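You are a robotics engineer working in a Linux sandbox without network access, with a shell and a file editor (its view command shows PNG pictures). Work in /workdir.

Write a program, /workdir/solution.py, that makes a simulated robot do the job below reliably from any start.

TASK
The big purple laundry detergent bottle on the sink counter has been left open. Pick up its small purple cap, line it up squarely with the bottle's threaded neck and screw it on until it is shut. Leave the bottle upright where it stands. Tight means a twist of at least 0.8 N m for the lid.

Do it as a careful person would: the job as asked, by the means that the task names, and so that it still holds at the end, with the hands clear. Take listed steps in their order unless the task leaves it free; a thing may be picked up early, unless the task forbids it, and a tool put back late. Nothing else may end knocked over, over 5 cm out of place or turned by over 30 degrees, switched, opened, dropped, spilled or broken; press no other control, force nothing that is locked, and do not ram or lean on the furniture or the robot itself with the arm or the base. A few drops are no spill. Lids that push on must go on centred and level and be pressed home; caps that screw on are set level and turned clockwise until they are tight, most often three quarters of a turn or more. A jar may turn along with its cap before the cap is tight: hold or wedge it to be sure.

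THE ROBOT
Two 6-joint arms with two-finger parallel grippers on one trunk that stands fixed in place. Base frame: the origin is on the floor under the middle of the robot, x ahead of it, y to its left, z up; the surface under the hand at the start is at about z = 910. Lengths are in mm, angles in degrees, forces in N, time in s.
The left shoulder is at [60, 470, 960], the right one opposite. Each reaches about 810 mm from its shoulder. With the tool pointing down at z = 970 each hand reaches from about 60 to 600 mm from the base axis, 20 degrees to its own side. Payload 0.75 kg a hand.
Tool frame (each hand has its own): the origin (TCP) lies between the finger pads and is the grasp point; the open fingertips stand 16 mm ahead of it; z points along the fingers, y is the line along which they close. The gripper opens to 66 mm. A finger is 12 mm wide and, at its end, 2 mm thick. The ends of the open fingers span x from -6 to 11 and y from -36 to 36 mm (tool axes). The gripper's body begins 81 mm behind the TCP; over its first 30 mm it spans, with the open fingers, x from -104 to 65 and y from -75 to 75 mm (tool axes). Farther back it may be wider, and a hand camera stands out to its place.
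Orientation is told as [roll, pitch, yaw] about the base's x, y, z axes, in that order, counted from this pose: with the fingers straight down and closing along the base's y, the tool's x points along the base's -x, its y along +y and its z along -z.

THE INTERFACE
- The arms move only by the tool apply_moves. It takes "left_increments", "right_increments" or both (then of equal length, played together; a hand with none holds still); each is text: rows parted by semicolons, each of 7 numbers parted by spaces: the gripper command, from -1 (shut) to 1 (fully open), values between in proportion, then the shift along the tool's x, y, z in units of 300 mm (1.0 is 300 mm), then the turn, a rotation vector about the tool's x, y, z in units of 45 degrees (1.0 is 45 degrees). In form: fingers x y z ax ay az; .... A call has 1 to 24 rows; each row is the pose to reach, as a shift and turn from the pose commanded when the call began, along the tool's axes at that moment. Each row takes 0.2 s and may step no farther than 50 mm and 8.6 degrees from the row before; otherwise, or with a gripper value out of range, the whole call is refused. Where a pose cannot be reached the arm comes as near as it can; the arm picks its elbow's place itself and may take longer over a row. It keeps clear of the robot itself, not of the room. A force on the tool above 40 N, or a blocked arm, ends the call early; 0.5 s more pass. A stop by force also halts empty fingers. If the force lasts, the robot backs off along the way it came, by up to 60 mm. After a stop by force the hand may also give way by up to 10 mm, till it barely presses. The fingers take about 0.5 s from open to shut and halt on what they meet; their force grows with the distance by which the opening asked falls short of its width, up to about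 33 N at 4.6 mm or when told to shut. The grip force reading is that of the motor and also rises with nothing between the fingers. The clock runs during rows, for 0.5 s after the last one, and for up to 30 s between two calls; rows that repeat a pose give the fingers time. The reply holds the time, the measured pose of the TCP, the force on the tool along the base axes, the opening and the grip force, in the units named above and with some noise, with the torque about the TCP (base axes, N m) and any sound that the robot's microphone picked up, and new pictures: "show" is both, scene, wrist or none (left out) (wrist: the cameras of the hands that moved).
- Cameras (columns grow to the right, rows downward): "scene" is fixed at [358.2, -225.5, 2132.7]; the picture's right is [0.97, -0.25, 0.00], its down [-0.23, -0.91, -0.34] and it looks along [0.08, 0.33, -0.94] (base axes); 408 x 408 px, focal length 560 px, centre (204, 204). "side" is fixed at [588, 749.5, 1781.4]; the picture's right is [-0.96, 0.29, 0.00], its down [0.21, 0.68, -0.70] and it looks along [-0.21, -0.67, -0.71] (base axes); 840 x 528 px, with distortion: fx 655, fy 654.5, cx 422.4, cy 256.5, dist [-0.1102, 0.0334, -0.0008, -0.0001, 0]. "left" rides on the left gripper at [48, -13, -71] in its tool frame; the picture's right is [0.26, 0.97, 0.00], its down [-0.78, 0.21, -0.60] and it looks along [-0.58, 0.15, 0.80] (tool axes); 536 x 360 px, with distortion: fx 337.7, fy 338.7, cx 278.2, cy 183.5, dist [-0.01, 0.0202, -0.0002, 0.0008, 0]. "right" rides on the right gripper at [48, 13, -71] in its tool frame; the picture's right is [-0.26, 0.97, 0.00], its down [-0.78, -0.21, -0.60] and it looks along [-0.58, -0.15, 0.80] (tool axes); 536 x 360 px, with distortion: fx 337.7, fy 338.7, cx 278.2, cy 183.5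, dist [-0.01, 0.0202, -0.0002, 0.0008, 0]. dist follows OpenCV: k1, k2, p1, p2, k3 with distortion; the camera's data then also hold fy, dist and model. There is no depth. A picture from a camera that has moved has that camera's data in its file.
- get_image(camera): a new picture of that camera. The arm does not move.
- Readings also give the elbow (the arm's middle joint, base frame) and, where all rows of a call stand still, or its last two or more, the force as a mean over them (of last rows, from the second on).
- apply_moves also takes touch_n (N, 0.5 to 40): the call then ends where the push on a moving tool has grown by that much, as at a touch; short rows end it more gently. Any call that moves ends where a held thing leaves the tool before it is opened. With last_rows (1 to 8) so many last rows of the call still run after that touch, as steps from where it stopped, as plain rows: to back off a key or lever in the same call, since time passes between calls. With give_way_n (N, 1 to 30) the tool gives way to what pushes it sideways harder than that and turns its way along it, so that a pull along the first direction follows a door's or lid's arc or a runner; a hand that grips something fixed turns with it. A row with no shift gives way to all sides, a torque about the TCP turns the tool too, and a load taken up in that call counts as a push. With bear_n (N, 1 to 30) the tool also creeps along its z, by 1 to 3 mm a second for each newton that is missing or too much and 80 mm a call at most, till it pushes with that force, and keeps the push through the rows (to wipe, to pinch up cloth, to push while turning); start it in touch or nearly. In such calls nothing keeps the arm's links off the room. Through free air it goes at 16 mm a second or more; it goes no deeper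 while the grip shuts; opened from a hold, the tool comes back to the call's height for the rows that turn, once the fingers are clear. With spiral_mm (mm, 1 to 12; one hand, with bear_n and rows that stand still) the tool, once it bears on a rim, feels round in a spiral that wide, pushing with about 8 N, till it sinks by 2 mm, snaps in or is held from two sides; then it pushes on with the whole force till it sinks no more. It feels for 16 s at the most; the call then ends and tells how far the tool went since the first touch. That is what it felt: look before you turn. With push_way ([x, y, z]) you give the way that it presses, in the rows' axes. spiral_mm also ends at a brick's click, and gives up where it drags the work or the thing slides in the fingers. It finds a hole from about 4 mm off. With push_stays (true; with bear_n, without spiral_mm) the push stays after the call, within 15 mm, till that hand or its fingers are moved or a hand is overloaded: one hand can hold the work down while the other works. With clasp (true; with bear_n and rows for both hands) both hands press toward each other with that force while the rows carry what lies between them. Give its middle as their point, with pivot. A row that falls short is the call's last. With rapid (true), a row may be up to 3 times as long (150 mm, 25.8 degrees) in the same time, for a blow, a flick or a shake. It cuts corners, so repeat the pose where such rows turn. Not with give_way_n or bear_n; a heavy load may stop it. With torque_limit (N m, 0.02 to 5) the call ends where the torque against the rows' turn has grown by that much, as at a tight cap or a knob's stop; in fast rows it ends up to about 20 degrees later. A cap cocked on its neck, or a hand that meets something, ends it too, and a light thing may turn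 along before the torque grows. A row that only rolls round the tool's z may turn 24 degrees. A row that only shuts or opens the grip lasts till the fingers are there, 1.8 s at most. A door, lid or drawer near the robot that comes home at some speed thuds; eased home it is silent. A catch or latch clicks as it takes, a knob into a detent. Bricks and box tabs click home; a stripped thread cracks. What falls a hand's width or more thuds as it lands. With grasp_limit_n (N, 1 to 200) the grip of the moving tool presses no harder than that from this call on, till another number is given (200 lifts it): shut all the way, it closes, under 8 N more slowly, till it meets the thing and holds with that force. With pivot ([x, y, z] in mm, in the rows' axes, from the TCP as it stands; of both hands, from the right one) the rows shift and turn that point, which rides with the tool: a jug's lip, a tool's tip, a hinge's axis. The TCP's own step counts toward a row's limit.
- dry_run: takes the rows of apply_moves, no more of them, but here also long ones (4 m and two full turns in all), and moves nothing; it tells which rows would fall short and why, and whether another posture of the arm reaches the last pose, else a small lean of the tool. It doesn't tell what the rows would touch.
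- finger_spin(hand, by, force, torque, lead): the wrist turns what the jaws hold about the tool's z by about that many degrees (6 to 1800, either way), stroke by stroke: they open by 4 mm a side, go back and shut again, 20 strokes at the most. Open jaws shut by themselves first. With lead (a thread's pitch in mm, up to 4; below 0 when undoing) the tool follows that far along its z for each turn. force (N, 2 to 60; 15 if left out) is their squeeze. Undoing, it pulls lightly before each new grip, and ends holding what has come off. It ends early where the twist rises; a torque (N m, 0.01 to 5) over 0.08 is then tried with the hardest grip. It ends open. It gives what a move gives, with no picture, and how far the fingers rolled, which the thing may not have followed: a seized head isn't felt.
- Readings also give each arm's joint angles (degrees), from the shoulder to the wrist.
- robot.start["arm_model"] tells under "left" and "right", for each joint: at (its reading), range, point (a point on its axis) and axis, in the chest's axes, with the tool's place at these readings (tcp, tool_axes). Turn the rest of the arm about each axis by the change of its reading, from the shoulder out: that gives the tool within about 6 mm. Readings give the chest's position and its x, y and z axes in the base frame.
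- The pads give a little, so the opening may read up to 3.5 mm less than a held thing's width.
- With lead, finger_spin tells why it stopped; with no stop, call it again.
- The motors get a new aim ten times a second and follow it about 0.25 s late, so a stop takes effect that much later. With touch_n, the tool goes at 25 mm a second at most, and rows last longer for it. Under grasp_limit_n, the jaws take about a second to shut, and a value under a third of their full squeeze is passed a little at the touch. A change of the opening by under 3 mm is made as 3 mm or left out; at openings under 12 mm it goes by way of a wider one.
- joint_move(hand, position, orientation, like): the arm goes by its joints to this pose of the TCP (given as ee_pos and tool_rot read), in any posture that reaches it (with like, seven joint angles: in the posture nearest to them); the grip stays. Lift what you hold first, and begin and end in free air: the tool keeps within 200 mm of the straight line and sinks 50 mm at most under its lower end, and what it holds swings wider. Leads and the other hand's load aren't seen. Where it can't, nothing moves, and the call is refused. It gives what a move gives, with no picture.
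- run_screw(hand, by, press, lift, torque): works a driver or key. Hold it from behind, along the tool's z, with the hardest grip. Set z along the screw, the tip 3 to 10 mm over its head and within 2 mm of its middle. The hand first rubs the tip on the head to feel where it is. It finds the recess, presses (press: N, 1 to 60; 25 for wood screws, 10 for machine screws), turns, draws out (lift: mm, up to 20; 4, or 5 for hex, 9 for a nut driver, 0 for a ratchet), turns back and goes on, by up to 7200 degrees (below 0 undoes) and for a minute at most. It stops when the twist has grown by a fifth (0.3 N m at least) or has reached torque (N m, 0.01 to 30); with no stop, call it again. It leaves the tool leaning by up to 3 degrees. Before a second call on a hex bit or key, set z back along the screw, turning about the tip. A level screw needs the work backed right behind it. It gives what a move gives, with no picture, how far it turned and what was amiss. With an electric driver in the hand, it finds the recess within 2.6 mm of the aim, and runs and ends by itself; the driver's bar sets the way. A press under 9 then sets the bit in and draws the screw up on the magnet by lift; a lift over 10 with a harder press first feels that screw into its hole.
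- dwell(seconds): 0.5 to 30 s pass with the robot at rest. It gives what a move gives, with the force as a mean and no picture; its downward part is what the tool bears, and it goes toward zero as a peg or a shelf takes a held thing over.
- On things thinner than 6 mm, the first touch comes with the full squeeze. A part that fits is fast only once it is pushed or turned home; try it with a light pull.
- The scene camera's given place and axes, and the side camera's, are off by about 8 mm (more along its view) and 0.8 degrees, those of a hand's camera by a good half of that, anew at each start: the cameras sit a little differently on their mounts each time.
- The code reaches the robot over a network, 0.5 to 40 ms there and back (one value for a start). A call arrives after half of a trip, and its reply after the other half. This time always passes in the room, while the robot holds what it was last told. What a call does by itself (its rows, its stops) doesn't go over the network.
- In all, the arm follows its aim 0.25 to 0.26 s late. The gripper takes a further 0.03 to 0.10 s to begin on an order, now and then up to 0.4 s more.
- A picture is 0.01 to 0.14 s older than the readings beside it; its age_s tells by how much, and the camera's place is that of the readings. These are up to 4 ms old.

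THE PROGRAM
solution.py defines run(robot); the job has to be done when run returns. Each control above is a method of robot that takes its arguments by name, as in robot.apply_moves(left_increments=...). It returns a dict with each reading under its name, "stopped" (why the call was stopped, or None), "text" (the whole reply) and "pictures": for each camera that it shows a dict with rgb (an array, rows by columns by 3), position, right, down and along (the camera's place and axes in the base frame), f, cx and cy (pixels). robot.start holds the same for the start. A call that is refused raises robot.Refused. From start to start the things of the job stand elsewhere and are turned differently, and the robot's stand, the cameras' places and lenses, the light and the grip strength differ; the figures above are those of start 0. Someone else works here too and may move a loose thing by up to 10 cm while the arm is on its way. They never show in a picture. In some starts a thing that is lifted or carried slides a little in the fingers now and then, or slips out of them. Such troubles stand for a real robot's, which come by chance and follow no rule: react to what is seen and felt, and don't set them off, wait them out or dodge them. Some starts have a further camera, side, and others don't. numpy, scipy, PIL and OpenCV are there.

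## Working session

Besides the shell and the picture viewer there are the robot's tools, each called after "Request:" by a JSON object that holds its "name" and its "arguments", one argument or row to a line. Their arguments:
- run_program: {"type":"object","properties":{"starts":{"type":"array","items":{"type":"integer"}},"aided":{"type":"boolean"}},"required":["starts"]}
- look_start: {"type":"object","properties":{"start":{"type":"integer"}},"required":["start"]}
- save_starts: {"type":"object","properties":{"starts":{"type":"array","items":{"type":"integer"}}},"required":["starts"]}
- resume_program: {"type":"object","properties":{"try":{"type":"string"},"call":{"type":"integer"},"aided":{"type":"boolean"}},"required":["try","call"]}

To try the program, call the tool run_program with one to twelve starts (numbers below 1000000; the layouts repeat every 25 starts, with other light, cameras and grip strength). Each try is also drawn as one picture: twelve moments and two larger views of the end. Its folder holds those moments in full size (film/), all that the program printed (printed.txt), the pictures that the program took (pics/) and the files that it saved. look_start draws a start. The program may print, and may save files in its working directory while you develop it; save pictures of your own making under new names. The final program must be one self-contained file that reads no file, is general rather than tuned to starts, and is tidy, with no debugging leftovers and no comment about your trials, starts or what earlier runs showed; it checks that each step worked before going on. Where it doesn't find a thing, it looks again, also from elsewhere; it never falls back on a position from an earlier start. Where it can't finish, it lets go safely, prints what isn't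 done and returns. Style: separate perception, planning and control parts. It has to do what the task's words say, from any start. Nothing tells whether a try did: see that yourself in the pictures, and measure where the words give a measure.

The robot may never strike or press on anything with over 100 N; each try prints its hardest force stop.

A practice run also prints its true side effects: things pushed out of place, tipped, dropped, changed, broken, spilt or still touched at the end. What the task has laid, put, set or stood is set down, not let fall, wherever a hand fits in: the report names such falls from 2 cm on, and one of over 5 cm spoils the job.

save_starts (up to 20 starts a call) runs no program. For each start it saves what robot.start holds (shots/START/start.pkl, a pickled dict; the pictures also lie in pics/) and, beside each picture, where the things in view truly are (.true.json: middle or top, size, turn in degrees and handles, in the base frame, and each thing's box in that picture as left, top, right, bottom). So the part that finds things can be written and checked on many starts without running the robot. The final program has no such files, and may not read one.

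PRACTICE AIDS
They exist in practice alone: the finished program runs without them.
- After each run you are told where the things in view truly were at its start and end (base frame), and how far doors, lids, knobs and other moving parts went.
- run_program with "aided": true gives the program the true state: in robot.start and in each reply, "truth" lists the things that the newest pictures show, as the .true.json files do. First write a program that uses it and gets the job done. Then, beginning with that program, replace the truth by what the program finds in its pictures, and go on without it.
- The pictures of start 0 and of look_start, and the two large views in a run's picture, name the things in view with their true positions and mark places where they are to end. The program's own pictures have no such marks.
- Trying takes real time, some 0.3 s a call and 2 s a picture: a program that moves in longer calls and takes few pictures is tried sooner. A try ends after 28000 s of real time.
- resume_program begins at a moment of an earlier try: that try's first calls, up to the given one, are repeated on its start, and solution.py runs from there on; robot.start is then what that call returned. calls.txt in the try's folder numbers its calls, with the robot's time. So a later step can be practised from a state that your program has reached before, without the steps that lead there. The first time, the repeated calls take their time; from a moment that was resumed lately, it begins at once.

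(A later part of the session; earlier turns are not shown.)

```bash
cd /workdir; ls; echo; echo; wc -l dev/*.py; ls runs
```

```text
dev
pics
runs
shots
solution.py
start0


  366 dev/core.py
   45 dev/exp_handover1.py
   72 dev/fingerfit.py
   54 dev/fingerfit2.py
   85 dev/lib.py
   17 dev/ls.py
   13 dev/mont.py
   10 dev/mont2.py
   36 dev/rec.py
   13 dev/sheet.py
   32 dev/strokes.py
   12 dev/t1.py
   18 dev/t2.py
   12 dev/t3.py
   23 dev/t4.py
  808 total
003_start0
004_start1
004_start11
004_start12
004_start13
004_start18
004_start2
004_start3
004_start5
004_start8
004_start9
005_start12
006_start12
007_start11
008_start0
009_start0
010_start0
011_start0
012_start0
013_start0
014_start0
015_start0
016_start0
017_start0
018_start0
019_start0
020_start0
021_start0
```

```bash
cd /workdir; cat dev/core.py
```

```text
import cv2
import numpy as np
from scipy.ndimage import map_coordinates
from scipy.spatial.transform import Rotation

UP = np.array([0.0, 0.0, 1.0])
FINGERS_DOWN = np.diag([-1.0, 1.0, -1.0])
CAP_RADIUS, CAP_HEIGHT = 29.0, 40.0
NECK_RADIUS, NECK_HEIGHT, BOTTLE_HEIGHT = 25.0, 7.0, 283.0


def unit(v):
    return v / np.linalg.norm(v, axis=-1, keepdims=True)


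def turn(vector):
    """Rotation matrix of a rotation vector in degrees."""
    return Rotation.from_rotvec(vector, degrees=True).as_matrix()


def turn_vector(matrix):
    return Rotation.from_matrix(matrix).as_rotvec(degrees=True)


def direction(heading):
    return np.array([np.cos(np.radians(heading)), np.sin(np.radians(heading)), 0.0])


def heading_of(v):
    return np.degrees(np.arctan2(v[1], v[0]))


def slant(heading, dip):
    """Tool axes with level jaws, the fingers along heading and dip degrees below the horizon."""
    return turn(UP * heading) @ turn([0.0, dip - 90.0, 0.0]) @ FINGERS_DOWN


def circle(centre, axis, radius, count=72):
    a = unit(np.cross(axis, [1.0, 0.0, 0.0] if abs(axis[0]) < 0.9 else [0.0, 1.0, 0.0]))
    t = np.linspace(0, 2 * np.pi, count, endpoint=False)[:, None]
    return centre + radius * (np.cos(t) * a + np.sin(t) * np.cross(axis, a))


class View:
    """A picture with its lens, placed at origin; the rows of axes are right, down and along."""

    def __init__(self, picture):
        self.rgb = picture["rgb"]
        self.lens = np.array([[picture["f"], 0, picture["cx"]],
                              [0, picture.get("fy", picture["f"]), picture["cy"]], [0, 0, 1.0]])
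        self.dist = np.array(picture.get("dist", np.zeros(5)), float)
        self.origin = np.array(picture["position"], float)
        self.axes = Rotation.from_matrix([picture["right"], picture["down"], picture["along"]]).as_matrix()
        r, g, b = cv2.GaussianBlur(self.rgb.astype(np.float32), (0, 0), 0.8).transpose(2, 0, 1)
        self.bright = np.maximum(np.maximum(r, g), b)
        self.foreign = g - 0.5 * b + 0.25 * r
        self.purple = (b - g > 0.2 * b + 4) & (r - g > 0.06 * b) & (b > 0.85 * r)

    def project(self, points):
        c = (np.asarray(points) - self.origin) @ self.axes.T
        n = c[..., :2] / np.maximum(c[..., 2:], 1.0)
        x, y = n[..., 0], n[..., 1]
        k1, k2, p1, p2, k3 = self.dist
        s = np.minimum(x * x + y * y, 1.5)
        radial = 1 + s * (k1 + s * (k2 + s * k3))
        u = x * radial + 2 * p1 * x * y + p2 * (s + 2 * x * x)
        v = y * radial + p1 * (s + 2 * y * y) + 2 * p2 * x * y
        return np.stack([u, v], -1) * np.diag(self.lens)[:2] + self.lens[:2, 2]

    def rays(self, pixels):
        n = cv2.undistortPoints(np.asarray(pixels, float).reshape(-1, 1, 2), self.lens, self.dist)[:, 0]
        return unit(np.c_[n, np.ones(len(n))] @ self.axes)

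    def inside(self, pixels, margin=3):
        return ((pixels >= margin) & (pixels <= np.array(self.rgb.shape[1::-1]) - 1 - margin)).all(-1)


def sample(image, pixels):
    return map_coordinates(image.astype(np.float32, copy=False), [pixels[..., 1], pixels[..., 0]],
                           order=1, mode="nearest")


def find_edges(image, pixels, normals, reach):
    """Place and height of the steepest rise of the image along each normal."""
    steps = np.arange(-reach - 1, reach + 1.01, 0.5)
    values = sample(image, pixels[:, None] + steps[:, None] * normals[:, None])
    rise, steps = values[:, 4:] - values[:, :-4], steps[2:-2]
    peak = rise.max(1, keepdims=True)
    near = abs(steps - steps[rise.argmax(1)][:, None]) <= 3
    weight = np.clip(rise - 0.6 * peak, 0, None) * near + 1e-9
    return pixels + normals * ((weight * steps).sum(1) / weight.sum(1))[:, None], peak[:, 0]


def robust_step(jacobian, residual, scale, offset, spread):
    """Gauss-Newton step with soft outlier weights and a prior of the given spread."""
    weight = 1 / (1 + (residual / scale) ** 2) ** 2
    prior = 1 / np.asarray(spread, float) ** 2
    hessian = jacobian.T @ (jacobian * weight[:, None]) + np.diag(prior)
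    return -np.linalg.solve(hessian, jacobian.T @ (weight * residual) + prior * offset), hessian


def finger_outline(side, gap):
    """Points on the edges of one fingertip (tool frame), and a point a little further along each edge."""
    y = side * gap / 2
    low, high = np.array([7.0, y, 16.4]), np.array([-2.55, y, 16.35])
    edges = [(low, high, np.linspace(0.3, 0.7, 8)),
             (low + [0.6, side, 0], np.array([13.6, y + side * 14.4, -14.0]), np.linspace(0.1, 0.8, 12)),
             (high, np.array([-7.5, y, -14.0]), np.linspace(0.1, 0.8, 12))]
    return [np.vstack([a + (t[:, None] + d) * (b - a) for a, b, t in edges]) for d in (0.0, 0.01)]


def fit_mount(view, origin, axes, gap):
    """True place and axes of a hand camera in the tool frame, from the outlines of the open fingers."""
    outlines = [finger_outline(side, gap) for side in (-1, 1)]
    points, ahead = (np.vstack(part) for part in zip(*outlines))
    middles = np.c_[np.full(len(points), 3.0), np.sign(points[:, 1]) * gap / 2, np.zeros(len(points))]

    def edges_at(x):
        view.origin, view.axes = origin + x[:3], axes @ turn(x[3:]).T
        pixels = view.project(points)
        normals = unit(view.project(ahead) - pixels)[:, ::-1] * [1, -1]
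        return pixels, normals * np.sign(((pixels - view.project(middles)) * normals).sum(1))[:, None]

    soft = np.minimum(cv2.GaussianBlur(view.bright, (0, 0), 2), 130)
    normals = edges_at(np.zeros(6))[1]
    shifts = np.mgrid[-14:15:1.5, -12:13:1.5, -14:15:1.5].reshape(3, -1).T
    pixels = view.project(points - shifts[:, None])
    contrast = (sample(soft, pixels + 4 * normals) - sample(soft, pixels - 4 * normals)).mean(1)
    x = np.r_[shifts[contrast.argmax()], 0.0, 0.0, 0.0]
    for reach in (8, 8, 6, 4, 4, 3, 3):
        pixels, normals = edges_at(x)
        found, rise = find_edges(view.bright, pixels, normals, reach)
        residual = ((pixels - found) * normals).sum(1)
        jacobian = np.array([((edges_at(x + d)[0] - pixels) * normals).sum(1) / 0.01 for d in np.eye(6) * 0.01]).T
        use = (rise > 10) & view.inside(found)
        x = x + robust_step(jacobian[use], residual[use], reach / 2, x, [4] * 3 + [0.15] * 3)[0]
    edges_at(x)
    return view.origin, view.axes, np.mean(use & (abs(residual) < 1.5))


def level_correction(view, spread):
    """Turn that brings the room's straight edges in the picture onto the base axes, and its uncertainty."""
    found = cv2.createLineSegmentDetector().detect(cv2.cvtColor(view.rgb, cv2.COLOR_RGB2GRAY))[0]
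    ends = np.zeros((0, 2, 2)) if found is None else found.reshape(-1, 2, 2)
    near = cv2.dilate((view.purple | (cv2.medianBlur(view.rgb.max(2), 9) < 60)).astype(np.uint8), np.ones((7, 7)))
    length = np.linalg.norm(ends[:, 0] - ends[:, 1], axis=1)
    keep = (length > 14) & (sample(near, ends.mean(1)) < 0.5)
    if keep.sum() < 4:
        return np.eye(3), spread
    a, b, length = view.rays(ends[keep, 0]), view.rays(ends[keep, 1]), length[keep]
    planes, middles, rows = unit(np.cross(a, b)), unit(a + b), np.arange(len(a))
    trust = np.sqrt(np.minimum(length, 60) ** 1.5 / 300) / 0.5
    x = np.zeros(3)
    for scale in (6, 4, 3, 2, 1.5, 1, 1, 0.8, 0.8, 0.8):
        normals = planes @ turn(x).T
        lever = np.sqrt(np.clip(1 - (middles @ turn(x).T) ** 2, 0.05, 1))
        axis = abs(normals / lever).argmin(1)
        gain = trust / lever[rows, axis]
        step, hessian = robust_step(np.cross(normals, np.eye(3)[axis]) * gain[:, None],
                                    np.degrees(normals[rows, axis]) * gain, scale * trust, x, [spread] * 3)
        x = x + step
    return turn(x), np.sqrt(np.linalg.eigvalsh(np.linalg.inv(hessian)).max())


class Cylinder:
    """An upright round thing, given by the middle of its top and its axis."""

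    def __init__(self, top, axis=UP, seen=0.0, error=0.0):
        self.top, self.axis, self.seen, self.error = np.array(top, float), unit(np.array(axis, float)), seen, error

    @property
    def tilt(self):
        return np.degrees(np.arccos(min(1.0, self.axis[2])))


CAP_RINGS = ((0.0, CAP_RADIUS - 1.5), (1.5, CAP_RADIUS), (CAP_HEIGHT, CAP_RADIUS))
NECK_RINGS = ((0.0, NECK_RADIUS), (NECK_HEIGHT, NECK_RADIUS))


def ring_points(top, axis, rings):
    return np.vstack([circle(top - depth * axis, axis, radius) for depth, radius in rings])


def fit_cylinder(view, guess, rings, reach, foot=True, tilt_spread=0.01, spread=20.0):
    """Fit a purple cylinder's outline, starting from a guess; foot tells whether its lower edge shows."""
    def shape(x):
        return ring_points(guess.top + x[:3], unit(guess.axis + np.r_[np.radians(x[3:]), 0.0]), rings)

    x, seen, error = np.zeros(5), 0.0, np.inf
    for width in np.geomspace(max(reach, 3), 3, 7).tolist() + [3, 3]:
        corners = view.project(shape(x))
        hull = cv2.convexHull(corners.astype(np.float32), returnPoints=False)[:, 0]
        a, b = hull, np.roll(hull, -1)
        if not foot:
            keep = np.minimum(a, b) < len(corners) - len(corners) // len(rings)
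            a, b = a[keep], b[keep]
        length = np.linalg.norm(corners[b] - corners[a], axis=1)
        along = np.linspace(0, length.sum(), 122)[1:-1]
        edge = np.searchsorted(np.cumsum(length), along)
        share = ((np.cumsum(length)[edge] - along) / length[edge])[:, None]
        a, b = a[edge], b[edge]

        def outline(x):
            corners = view.project(shape(x))
            return corners[a] * share + corners[b] * (1 - share)

        pixels = outline(x)
        normals = unit(corners[b] - corners[a])[:, ::-1] * [1, -1]
        normals *= np.sign(((pixels - corners.mean(0)) * normals).sum(1))[:, None]
        found, rise = find_edges(view.foreign, pixels, normals, width)
        within = np.maximum(sample(view.purple, found - 3 * normals),
                            sample(view.purple, found - 0.013 * length.sum() * normals))
        use = view.inside(found, 4) & (rise > 12) & (within > 0.5) & (sample(view.purple, found + 4 * normals) < 0.5)
        if use.sum() < 10:
            return Cylinder(guess.top, guess.axis, 0.0, np.inf)
        residual = ((pixels - found) * normals).sum(1)[use]
        jacobian = np.array([((outline(x + d) - pixels) * normals).sum(1)[use] / 0.01 for d in np.eye(5) * 0.01]).T
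        step, hessian = robust_step(jacobian, residual, width / 2, x, [spread] * 3 + [tilt_spread] * 2)
        x = x + step
        seen = np.sum(abs(residual) < 1.5) / len(pixels)
        error = np.sqrt(np.linalg.eigvalsh(np.linalg.inv(hessian)[:3, :3]).max())
    return Cylinder(guess.top + x[:3], guess.axis + np.r_[np.radians(x[3:]), 0.0], seen, error)


def nominal_mount(hand):
    side = 1 if hand == "left" else -1
    along = unit(np.array([-0.577, 0.1525 * side, 0.8024]))
    down = unit(np.cross(along, [0.256 * side, 0.9667, 0.0]))
    return np.array([48.0, -13.0 * side, -71.0]), np.array([np.cross(down, along), down, along])


def tool_pose(reply, hand):
    axes = Rotation.from_euler("xyz", reply[hand + "_tool_rot"], degrees=True).as_matrix() @ FINGERS_DOWN
    return np.array(reply[hand + "_ee_pos"], float), axes


class Linkage:
    """Shoulder place and link lengths of one arm."""

    def __init__(self, start, hand):
        model = start["arm_model"][hand]
        points = np.array(model["point"]) + start["chest position"]
        self.shoulder = points[1]
        self.upper = np.linalg.norm(points[3] - points[1])
        self.fore = np.linalg.norm(points[5] - points[3])
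        self.hand = np.linalg.norm(np.array(model["tcp"]) + start["chest position"] - points[5])

    def wrist(self, position, axes):
        """The wrist's place, seen from the shoulder."""
        return position - self.hand * axes[:, 2] - self.shoulder

    def slack(self, position, axes):
        """How many millimetres the arm is short of being stretched."""
        return self.upper + self.fore - np.linalg.norm(self.wrist(position, axes))

    def elevation(self, position, axes):
        """The upper arm's angle over the horizon."""
        w = self.wrist(position, axes)
        d = np.linalg.norm(w)
        bend = np.clip((self.upper ** 2 + d * d - self.fore ** 2) / (2 * self.upper * d), -1, 1)
        return np.degrees(np.arcsin(w[2] / d) + np.arccos(bend))

    def raised(self, position, axes, per_mm):
        """The pose after lifting the shoulder by per_mm degrees for each millimetre that the wrist is out."""
        lift = turn(np.cross(self.wrist(position, axes), UP) * per_mm)
        return self.shoulder + lift @ (position - self.shoulder), lift @ axes


class Arm:
    SHOULDER_LAG = 0.0045

    def __init__(self, robot, hand):
        self.robot, self.hand = robot, hand
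        self.links = Linkage(robot.start, hand)
        self.mount = nominal_mount(hand)
        self.skew = np.eye(3)
        self.reply = robot.start
        self.aim = tool_pose(robot.start, hand)
        self.goal = self.aim
        self.trim = np.zeros(3)
        self.grip, self.lifting = 1.0, False
        self.shoulder_angle = self.links.elevation(*self.aim)

    def pose(self):
        position, axes = tool_pose(self.reply, self.hand)
        return position, axes @ self.skew

    def reading(self, name):
        return np.array(self.reply[f"{self.hand}_{name}"], float)

    def _aim_for(self, position, axes):
        position, axes = position + self.trim, axes @ self.skew.T
        angle = self.links.elevation(position, axes)
        if abs(angle - self.shoulder_angle) > 0.1:
            self.lifting, self.shoulder_angle = angle > self.shoulder_angle, angle
        return self.links.raised(position, axes, self.SHOULDER_LAG * self.lifting)

    def play(self, aims, **options):
        """Send commanded poses as rows."""
        while aims:
            part, aims = aims[:24], aims[24:]
            p0, r0 = self.aim
            rows = [[self.grip, *(r0.T @ (p - p0) / 300), *(turn_vector(r0.T @ r) / 45)] for p, r in part]
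            text = "; ".join(" ".join(f"{v:.5f}" for v in row) for row in rows)
            extra = {k: v for k, v in options.items() if k != "show" or not aims}
            self.reply = self.robot.apply_moves(**{self.hand + "_increments": text}, **extra)
            self.aim = part[-1]
            if self.reply["stopped"] or "out of reach" in self.reply["text"]:
                self.aim, self.lifting, self.trim = tool_pose(self.reply, self.hand), False, np.zeros(3)
                self.goal, self.shoulder_angle = self.pose(), self.links.elevation(*self.aim)
                return False
        return True

    def follow(self, poses, hold=1, **options):
        aims = [self._aim_for(*pose) for pose in poses]
        self.goal = poses[-1]
        return self.play(aims + aims[-1:] * hold, **options)

    def move(self, position, axes=None, step=22.0, swing=5.0, **options):
        p0, r0 = self.goal
        position, change = np.array(position, float), np.zeros(3) if axes is None else turn_vector(axes @ r0.T)
        count = int(max(1, np.ceil(np.linalg.norm(position - p0) / step), np.ceil(np.linalg.norm(change) / swing)))
        return self.follow([(p0 + (position - p0) * s, turn(change * s) @ r0)
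                            for s in np.arange(1, count + 1) / count], **options)

    def settle(self, tolerance=1.0, tries=4):
        for _ in range(tries):
            miss = self.goal[0] - self.pose()[0]
            if np.linalg.norm(miss) < tolerance:
                return True
            self.shoulder_angle = self.links.elevation(*tool_pose(self.reply, self.hand))
            was = self.lifting
            angle = self.links.elevation(self.goal[0], self.goal[1] @ self.skew.T)
            if abs(angle - self.shoulder_angle) > 0.1:
                self.lifting = angle > self.shoulder_angle
            if self.lifting == was:
                self.trim = self.trim + 0.7 * miss
            self.shoulder_angle = self.links.elevation(self.goal[0] + self.trim, self.goal[1] @ self.skew.T)
            if not self.follow([self.goal]):
                return False
        return np.linalg.norm(self.goal[0] - self.pose()[0]) < tolerance

    def set_grip(self, grip, rows=1, **options):
        self.grip = grip
        return self.play([self.aim] * rows, **options)

    def look(self, spread=3.0):
        self.play([self.aim], show="wrist")
        view = View(self.reply["pictures"][self.hand])
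        self._place(view)
        correction, self.doubt = level_correction(view, spread)
        self.skew = tool_pose(self.reply, self.hand)[1].T @ correction @ self.pose()[1]
        self.goal = self.goal[0], correction @ self.goal[1]
        self._place(view)
        return view

    def _place(self, view):
        position, axes = self.pose()
        view.origin, view.axes = position + axes @ self.mount[0], self.mount[1] @ axes.T

    def calibrate(self):
        self.play([self.aim], show="wrist")
        *mount, seen = fit_mount(View(self.reply["pictures"][self.hand]), *nominal_mount(self.hand),
                                 self.reading("finger_gap"))
        self.mount = mount
        return seen
```

```bash
cd /workdir; cat dev/strokes.py; echo ------; cat dev/exp_handover1.py; echo ------; cat dev/rec.py; echo -----; cat dev/o.sh dev/ls.py dev/lib.py
```

```text
from core import *
from scipy.spatial.transform import Slerp
SEATED=CAP_RINGS[:2]+((30,29),)
def fit(v,g,rings,r=30,**k): return fit_cylinder(v,fit_cylinder(v,g,rings,r,**k),rings,8,**k)
class Swinger:
    def __init__(s,L,cap,dip,N): s.L,s.cap,s.dip,s.N=L,cap,dip,N
    def see(s):
        L=s.L;v=L.look();s.cap=fit(v,s.cap,SEATED,20,foot=False);print(s.N(),'cap',s.cap.top,round(s.cap.seen,2),'rel',turn(-UP*heading_of(L.pose()[1][:,2]))@(s.cap.top-L.pose()[0]))
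    def at(s,h,back): return s.cap.top-UP*16-direction(h)*back,slant(h,s.dip)
    def heading(s): return heading_of(s.L.goal[1][:,2])
    def release(s):
        L=s.L;L.set_grip(1);s.see();h=s.heading()
        L.move(*s.at(h,0));L.move(*s.at(h,55),step=8)
    def around(s,h):
        h0=s.heading();s.L.follow([s.at(a,55) for a in np.linspace(h0,h,int(abs(h-h0)/4)+2)[1:]])
    def survey(s,hs):
        T=[]
        for h in hs:
            s.around(h);s.see();T.append((h,s.cap.top,s.L.skew))
        s.hs=np.array(hs,float);s.tops=np.array([t[1] for t in T]);s.skews=Slerp(s.hs,Rotation.from_matrix([t[2] for t in T]))
    def top(s,h): return np.array([np.interp(h,s.hs,s.tops[:,k]) for k in range(3)])
    def grasp(s,h):
        L=s.L;s.around(h);s.see()
        L.move(*s.at(h,25),step=10);L.settle();s.see()
        L.move(*s.at(h,0),step=8);L.settle();L.set_grip(-1)
        s.base=L.goal[0]-s.top(h);s.h=h
    def poses(s,h1,step=2.5,shift=np.zeros(3)):
        n=int(np.ceil(abs(h1-s.h)/step));out=[]
        for f in np.arange(1,n+1)/n:
            h=s.h+(h1-s.h)*f
            out.append((s.base+s.top(h)+shift*f,slant(h,s.dip)@s.skews(np.clip(h,s.hs[0],s.hs[-1])).as_matrix().T@s.L.skew))
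        s.h=h1;s.base=s.base+shift;return out
------
import sys,os
sys.path.insert(0,'/workdir/dev')
from core import *
import rec,lib,pickle
def fit(v,g,rings,r=30,**k): return fit_cylinder(v,fit_cylinder(v,g,rings,r,**k),rings,8,**k)
@rec.wrap
def run(robot):
    L=Arm(robot,'left');R=Arm(robot,'right')
    N=lambda:len(robot.log)-1
    T={t['name']:t for t in robot.start['truth']}
    b=np.array(T['laundry detergent']['centre']); n=np.array([b[0],b[1],1169.])
    c=np.array(T['dinner plate']['centre'])+[60,200,30]
    for A,y,yaw in((L,400,-15),(R,-400,15)):
        A.move([400,y,1230],slant(yaw,35));print('cal',A.calibrate());A.look()
    hl=heading_of(n-L.links.shoulder);dip=25
    neck=Cylinder(n)
    for back,up,d in((150,20,35),(75,20,dip),(45,15,dip)):
        L.move(neck.top-direction(hl)*back+UP*up,slant(hl,d));L.settle();v=L.look()
        neck=fit(v,neck,NECK_RINGS,foot=False);print(N(),'neck',neck.top,neck.seen,L.doubt)
    L.move(neck.top-direction(hl)*200+UP*70)
    h=heading_of(c-R.links.shoulder);u=direction(h);cap=Cylinder(c)
    for back,up,d in((100,100,65),(45,25,50),(15,8,50)):
        R.move(cap.top-u*back+UP*up,slant(h,d));R.settle();v=R.look()
        cap=fit(v,cap,CAP_RINGS);print(N(),'cap',cap.top,cap.seen,R.doubt)
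    R.move(cap.top-UP*5,slant(h,50),step=5);R.settle();v=R.look();cap=fit_cylinder(v,cap,CAP_RINGS,15);print(N(),'cap',cap.top-R.pose()[0],cap.seen)
    R.set_grip(-1)
    R.move(R.goal[0]+UP*60,step=10)
    H=np.array([380.,-40,1200]);hr=heading_of(H-R.links.shoulder);hh=heading_of(H-L.links.shoulder)
    R.move(H-[0,60,0],slant(hr,50));R.look();R.move(H,slant(hr,50));R.settle();v=R.look()
    cap=fit(v,Cylinder(R.pose()[0]+UP*5),CAP_RINGS,20,tilt_spread=5);print(N(),'held',cap.top-R.pose()[0],cap.axis*57.3,cap.seen,R.doubt)
    u=direction(hh)
    for back in(110,55,20):
        L.move(cap.top-UP*26-u*back,slant(hh,dip));L.settle();v=L.look()
        cap=fit(v,cap,CAP_RINGS,tilt_spread=3);print(N(),'capL',cap.top,cap.axis*57.3,cap.seen,L.doubt)
    L.move(cap.top-UP*26,slant(hh,dip),step=5);L.settle();v=L.look();cap=fit_cylinder(v,cap,CAP_RINGS,15,tilt_spread=3);print(N(),'capL',cap.top-L.pose()[0],cap.axis*57.3,cap.seen)
    robot.get_image(camera='side');print(N(),'side')
    L.set_grip(-1);R.set_grip(1)
    R.move(R.goal[0]-R.goal[1][:,2]*30,step=8);R.move(R.goal[0]-direction(hr)*100)
    v=L.look();cap=fit(v,Cylinder(L.pose()[0]+UP*26),CAP_RINGS,20,tilt_spread=5);print(N(),'held',cap.top-L.pose()[0],cap.axis*57.3,cap.seen,L.doubt)
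    L.move(neck.top-direction(hl)*80+UP*60,slant(hl,dip));L.look();L.move(neck.top+UP*50,slant(hl,dip));L.settle()
    v=L.look();cap=fit(v,Cylinder(L.pose()[0]+UP*26),CAP_RINGS,20,tilt_spread=5);off=cap.top-L.pose()[0];print(N(),'held',off,cap.axis*57.3,cap.seen,L.doubt)
    hn=heading_of(n-R.links.shoulder)
    R.move(R.links.shoulder*[1,1,0]+direction(hn)*min(650,np.linalg.norm((n-R.links.shoulder)[:2])-130)+UP*1195,slant(hn,28));v=R.look()
    nr=fit(v,Cylinder(n),NECK_RINGS,foot=False);cr=fit(v,Cylinder(nr.top+UP*76),CAP_RINGS,15,tilt_spread=5);print(N(),'R sees',nr.top,nr.seen,turn(-UP*hn)@(cr.top-nr.top),cr.axis*57.3,cr.seen)
    rec.save((L,R),neck=neck,off=off,hl=hl,hn=hn,dip=dip,n=n);print(N(),'end',L.pose()[0]+off-neck.top)
------
"""dev-only recorder around the robot"""
import pickle,sys,numpy as np,traceback,lib
np.set_printoptions(precision=1,suppress=True,linewidth=220)
class Rec:
    def __init__(s,robot): s.r=robot;s.start=robot.start;s.Refused=robot.Refused;s.log=[robot.start];s.last={}
    def __getattr__(s,n):
        def f(**kw):
            r=getattr(s.r,n)(**kw);r['call']=(n,kw);s.log.append(r)
            hs=[h for h in('left','right') if h+'_increments' in kw or kw.get('hand')==h] if n!='dry_run' else []
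            for h in hs:
                R=lib.rpy2R(r[h+'_tool_rot']);o=' '.join(f'{k}={v}' for k,v in kw.items() if 'incre' not in k and k!='hand')
                print('#%d t%.0f %s n%d p%s ypr%s F%s T%s g%.1f/%.0f q%s %s %s'%(len(s.log)-1,r['t'],h[0],kw.get(h+'_increments','').count(';')+1,r[h+'_ee_pos'],lib.ypr(R),np.round(r[h+'_force']).astype(int),r[h+'_torque'],r[h+'_finger_gap'],r[h+'_grip_force'],np.round(r[h+'_joint angles']).astype(int)[[0,1,3,4,5,6]],o,'STOP '+r['stopped'] if r['stopped'] else ''))
            ex=[l for l in r['text'].split('\n') if l and not l.startswith(('t:','left_','right_','chest','left joints','right joints','taken','stops so far','stopped in'))]
            ex=[l for l in ex if 'stops so far' not in l]
            if ex: print('   TXT',' | '.join(ex)[:400])
            if r.get('pictures') and 'truth' in r:
                cur={k:(t['centre'],t['yaw'],t['tilt']) for k,t in lib.things(r).items()}
                if cur!=s.last: print('   TRUE',' '.join(f'{k[:3]} {[int(a) for a in v[0]]} y{v[1]:.0f} t{v[2]}' for k,v in sorted(cur.items())))
                s.last=cur
            return r
        return f
def wrap(fn):
    def run(robot):
        so=sys.stdout;sys.stdout=open('out.txt','w');R=Rec(robot)
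        try: fn(R)
        except Exception: traceback.print_exc(file=sys.stdout);traceback.print_exc(file=so,limit=-2)
        sys.stdout.flush();sys.stdout=so;pickle.dump(R.log,open('log.pkl','wb'))
    return run

def save(arms,**kw): pickle.dump(([{k:v for k,v in A.__dict__.items() if k not in('robot','reply')} for A in arms],kw),open('state.pkl','wb'))
def load(run,arms):
    d,kw=pickle.load(open(f'/workdir/runs/{run}/state.pkl','rb'))
    for A,x in zip(arms,d):A.__dict__.update(x)
    return kw
class FakeStart:
    def __init__(s,run): s.start=pickle.load(open(f'/workdir/runs/{run}/log.pkl','rb'))[0]
-----
#!/bin/bash
# o.sh [run] : notes only + stops
d=${1:-$(ls -d /workdir/runs/* | tail -1)}; echo $d
grep -E "^[^#]|STOP" $d/out.txt | sed 's/ q\[[^]]*\]//; s/show=wrist/S/' | cut -c1-190
import sys,cv2,numpy as np,pickle
# usage: ls.py log.pkl cols scale idx[:cam] ...   -> dev/m0.png
log=pickle.load(open(sys.argv[1],'rb'));cols,sc=int(sys.argv[2]),float(sys.argv[3]);ims=[]
sel=sys.argv[4:] or [str(i) for i,r in enumerate(log) if r.get('pictures') and i]
for a in sel:
    k,_,cam=a.partition(':')
    for c,p in log[int(k)]['pictures'].items():
        if cam and c!=cam: continue
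        im=p['rgb'][:,:,::-1]
        if c in('left','right'): im=im[::-1,::-1]
        s=sc*360/im.shape[0]
        im=cv2.resize(np.ascontiguousarray(im),None,fx=s,fy=s,interpolation=cv2.INTER_AREA if s<1 else cv2.INTER_CUBIC)
        cv2.putText(im,f'{k} {c}',(4,16),0,0.5,(0,255,255),1);ims.append(im)
H=max(i.shape[0] for i in ims);W=max(i.shape[1] for i in ims)
ims=[cv2.copyMakeBorder(i,0,H-i.shape[0],0,W-i.shape[1],0) for i in ims]
while len(ims)%cols:ims.append(np.zeros_like(ims[0]))
cv2.imwrite('dev/m0.png',np.vstack([np.hstack(ims[r:r+cols]) for r in range(0,len(ims),cols)]))
import numpy as np, pickle, json
from scipy.spatial.transform import Rotation as Rot
R0=np.diag([-1.,1,-1])
def rpy2R(r): return Rot.from_euler('xyz',r,degrees=True).as_matrix()@R0
def R2rpy(R): return Rot.from_matrix(R@R0).as_euler('xyz',degrees=True)
def slant(yaw,alpha,roll=0):
    return Rot.from_euler('z',yaw,degrees=True).as_matrix()@Rot.from_euler('y',-(90-alpha),degrees=True).as_matrix()@R0@Rot.from_euler('z',roll,degrees=True).as_matrix()
def ypr(R):
    z=R[:,2]; yaw=np.degrees(np.arctan2(-R[0,1],R[1,1])); al=np.degrees(np.arcsin(-z[2])); ro=np.degrees(np.arcsin(R[2,1]))
    return np.round([yaw,al,ro],1)
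class Arm:
    def __init__(s,rb,hand,log):
        s.rb=rb;s.h=hand;s.log=log; s.last=rb.start
        s.p=np.array(rb.start[hand+'_ee_pos']);s.R=rpy2R(rb.start[hand+'_tool_rot']);s.g=1.
    def meas(s,r=None):
        r=r or s.last
        return np.array(r[s.h+'_ee_pos']),rpy2R(r[s.h+'_tool_rot'])
    def send(s,poses,tag='',**kw):
        rows=[]
        for p,R,g in poses:
            d=s.R.T@(p-s.p)/300; w=Rot.from_matrix(s.R.T@R).as_rotvec(degrees=True)/45
            rows.append(' '.join('%.5f'%v for v in [g,*d,*w]))
        r=s.rb.apply_moves(**{s.h+'_increments':'; '.join(rows)},**kw)
        s.p,s.R,s.g=poses[-1]; s.note(r,tag)
        return r
    def note(s,r,tag=''):
        s.last=r; s.log.append(r); p,R=s.meas(); h=s.h
        print('#%d %s t=%.1f %s p=%s ypr=%s e=%s er=%s F=%s T=%s gap=%.1f gf=%.1f q=%s stop=%s'%(len(s.log),tag,r['t'],h[0],p,ypr(R),np.round(p-s.p,1),np.round(Rot.from_matrix(R@s.R.T).as_rotvec(degrees=True),1),r[h+'_force'],r[h+'_torque'],r[h+'_finger_gap'],r[h+'_grip_force'],np.round(r[h+'_joint angles']).astype(int)[[0,1,3,4,5,6]],r['stopped']))
    def go(s,p,R=None,g=None,step=30,dstep=6,hold=1,tag='',**kw):
        p=np.array(p,float);R=s.R if R is None else R;g=s.g if g is None else g
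        w=Rot.from_matrix(s.R.T@R).as_rotvec()
        n=int(max(1,np.ceil(np.linalg.norm(p-s.p)/step),np.ceil(np.degrees(np.linalg.norm(w))/dstep)))
        poses=[(s.p+(p-s.p)*k/n,s.R@Rot.from_rotvec(w*k/n).as_matrix(),g) for k in range(1,n+1)]+[(p,R,g)]*hold
        while poses:
            k2=dict(kw)
            if len(poses)>24:k2.pop('show',None)
            r=s.send(poses[:24],tag,**k2);poses=poses[24:]
            if r['stopped']:break
        return r
def things(r,names=('lid','laundry detergent')):
    return {t['name']:t for t in r.get('truth',[]) if t['name'] in names}
def pt(r):
    for k,t in things(r).items(): print('    ',k,t['centre'],'yaw',t['yaw'],'tilt',t['tilt'],t['foot_top_z'],{a:b for a,b in t.items() if a not in('name','centre','yaw','tilt','foot_top_z','size','box','handles')})

class Kin:
    IDX=[0,1,3,4,5,6]
    def __init__(s,start,h):
        m=start['arm_model'][h];I=s.IDX;o=np.array(start['chest position'])
        s.at=np.array(m['at'])[I];s.pt=np.array(m['point'])[I]+o;s.ax=np.array(m['axis'])[I];s.ax/=np.linalg.norm(s.ax,axis=1)[:,None]
        s.tcp=np.array(m['tcp'])+o;s.R=Rot.from_matrix(np.array(m['tool_axes']).T).as_matrix();s.rng=np.array(m['range'])[I]
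    def fk(s,q,jac=False):
        R=np.eye(3);t=np.zeros(3);A=[];P=[]
        for a,p,d in zip(s.ax,s.pt,np.radians(q-s.at)):
            A.append(R@a);P.append(R@p+t);Ri=Rot.from_rotvec(a*d).as_matrix();t=t+R@(p-Ri@p);R=R@Ri
        x=R@s.tcp+t
        if not jac:return x,R@s.R
        A=np.array(A);return x,R@s.R,np.vstack([np.cross(A,x-np.array(P)).T*np.pi/180,A.T])
    def ik(s,p,R,q):
        q=np.array(q,float)
        for i in range(30):
            x,Rx,J=s.fk(q,True);e=np.r_[p-x,Rot.from_matrix(R@Rx.T).as_rotvec(degrees=True)]
            if abs(e).max()<1e-3:break
            d=np.linalg.solve(J.T@J+1e-4*np.eye(6),J.T@e);q+=d*min(1,15/abs(d).max())
        return q
def Q(r,h): return np.array(r[h+'_joint angles'])[Kin.IDX]
import cv2
def Kmat(p): return np.array([[p['f'],0,p['cx']],[0,p.get('fy',p['f']),p['cy']],[0,0,1]])
def unproj(p,uv):
    n=cv2.undistortPoints(np.asarray(uv,float).reshape(-1,1,2),Kmat(p),p.get('dist'))[:,0];return np.c_[n,np.ones(len(n))]
def camC(p): return Rot.from_matrix(np.array([p['right'],p['down'],p['along']])).as_matrix()
def manhattan(p):
    g=cv2.cvtColor(p['rgb'],cv2.COLOR_RGB2GRAY)
    L=cv2.createLineSegmentDetector().detect(g)[0].reshape(-1,2,2)
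    ln=np.linalg.norm(L[:,0]-L[:,1],axis=1);L=L[ln>14];ln=ln[ln>14]
    a=unproj(p,L[:,0])@camC(p);b=unproj(p,L[:,1])@camC(p)
    a/=np.linalg.norm(a,axis=1)[:,None];b/=np.linalg.norm(b,axis=1)[:,None]
    n=np.cross(a,b);n/=np.linalg.norm(n,axis=1)[:,None];mid=(a+b)/2
    E=Rot.identity()
    for sc in (6,4,3,2,1.5,1,1,.7,.7,.7):
        N=E.apply(n);M=E.apply(mid);lev=np.sqrt(np.clip(1-M**2,.05,1));r=np.degrees(N/lev);k=abs(r).argmin(1);i=np.arange(len(k));r=r[i,k]
        w=np.minimum(ln,60)**1.5/300/(1+(r/sc)**2)**2
        J=np.cross(N,np.eye(3)[k])/lev[i,k][:,None]
        H=J.T@(J*w[:,None])+np.eye(3)*.01
        E=Rot.from_rotvec(-np.linalg.solve(H,J.T@(w*r)+.01*E.as_rotvec(degrees=True)),degrees=True)*E
    return E,np.sqrt(np.diag(np.linalg.inv(H)))*.4,np.bincount(k,w,3)
```

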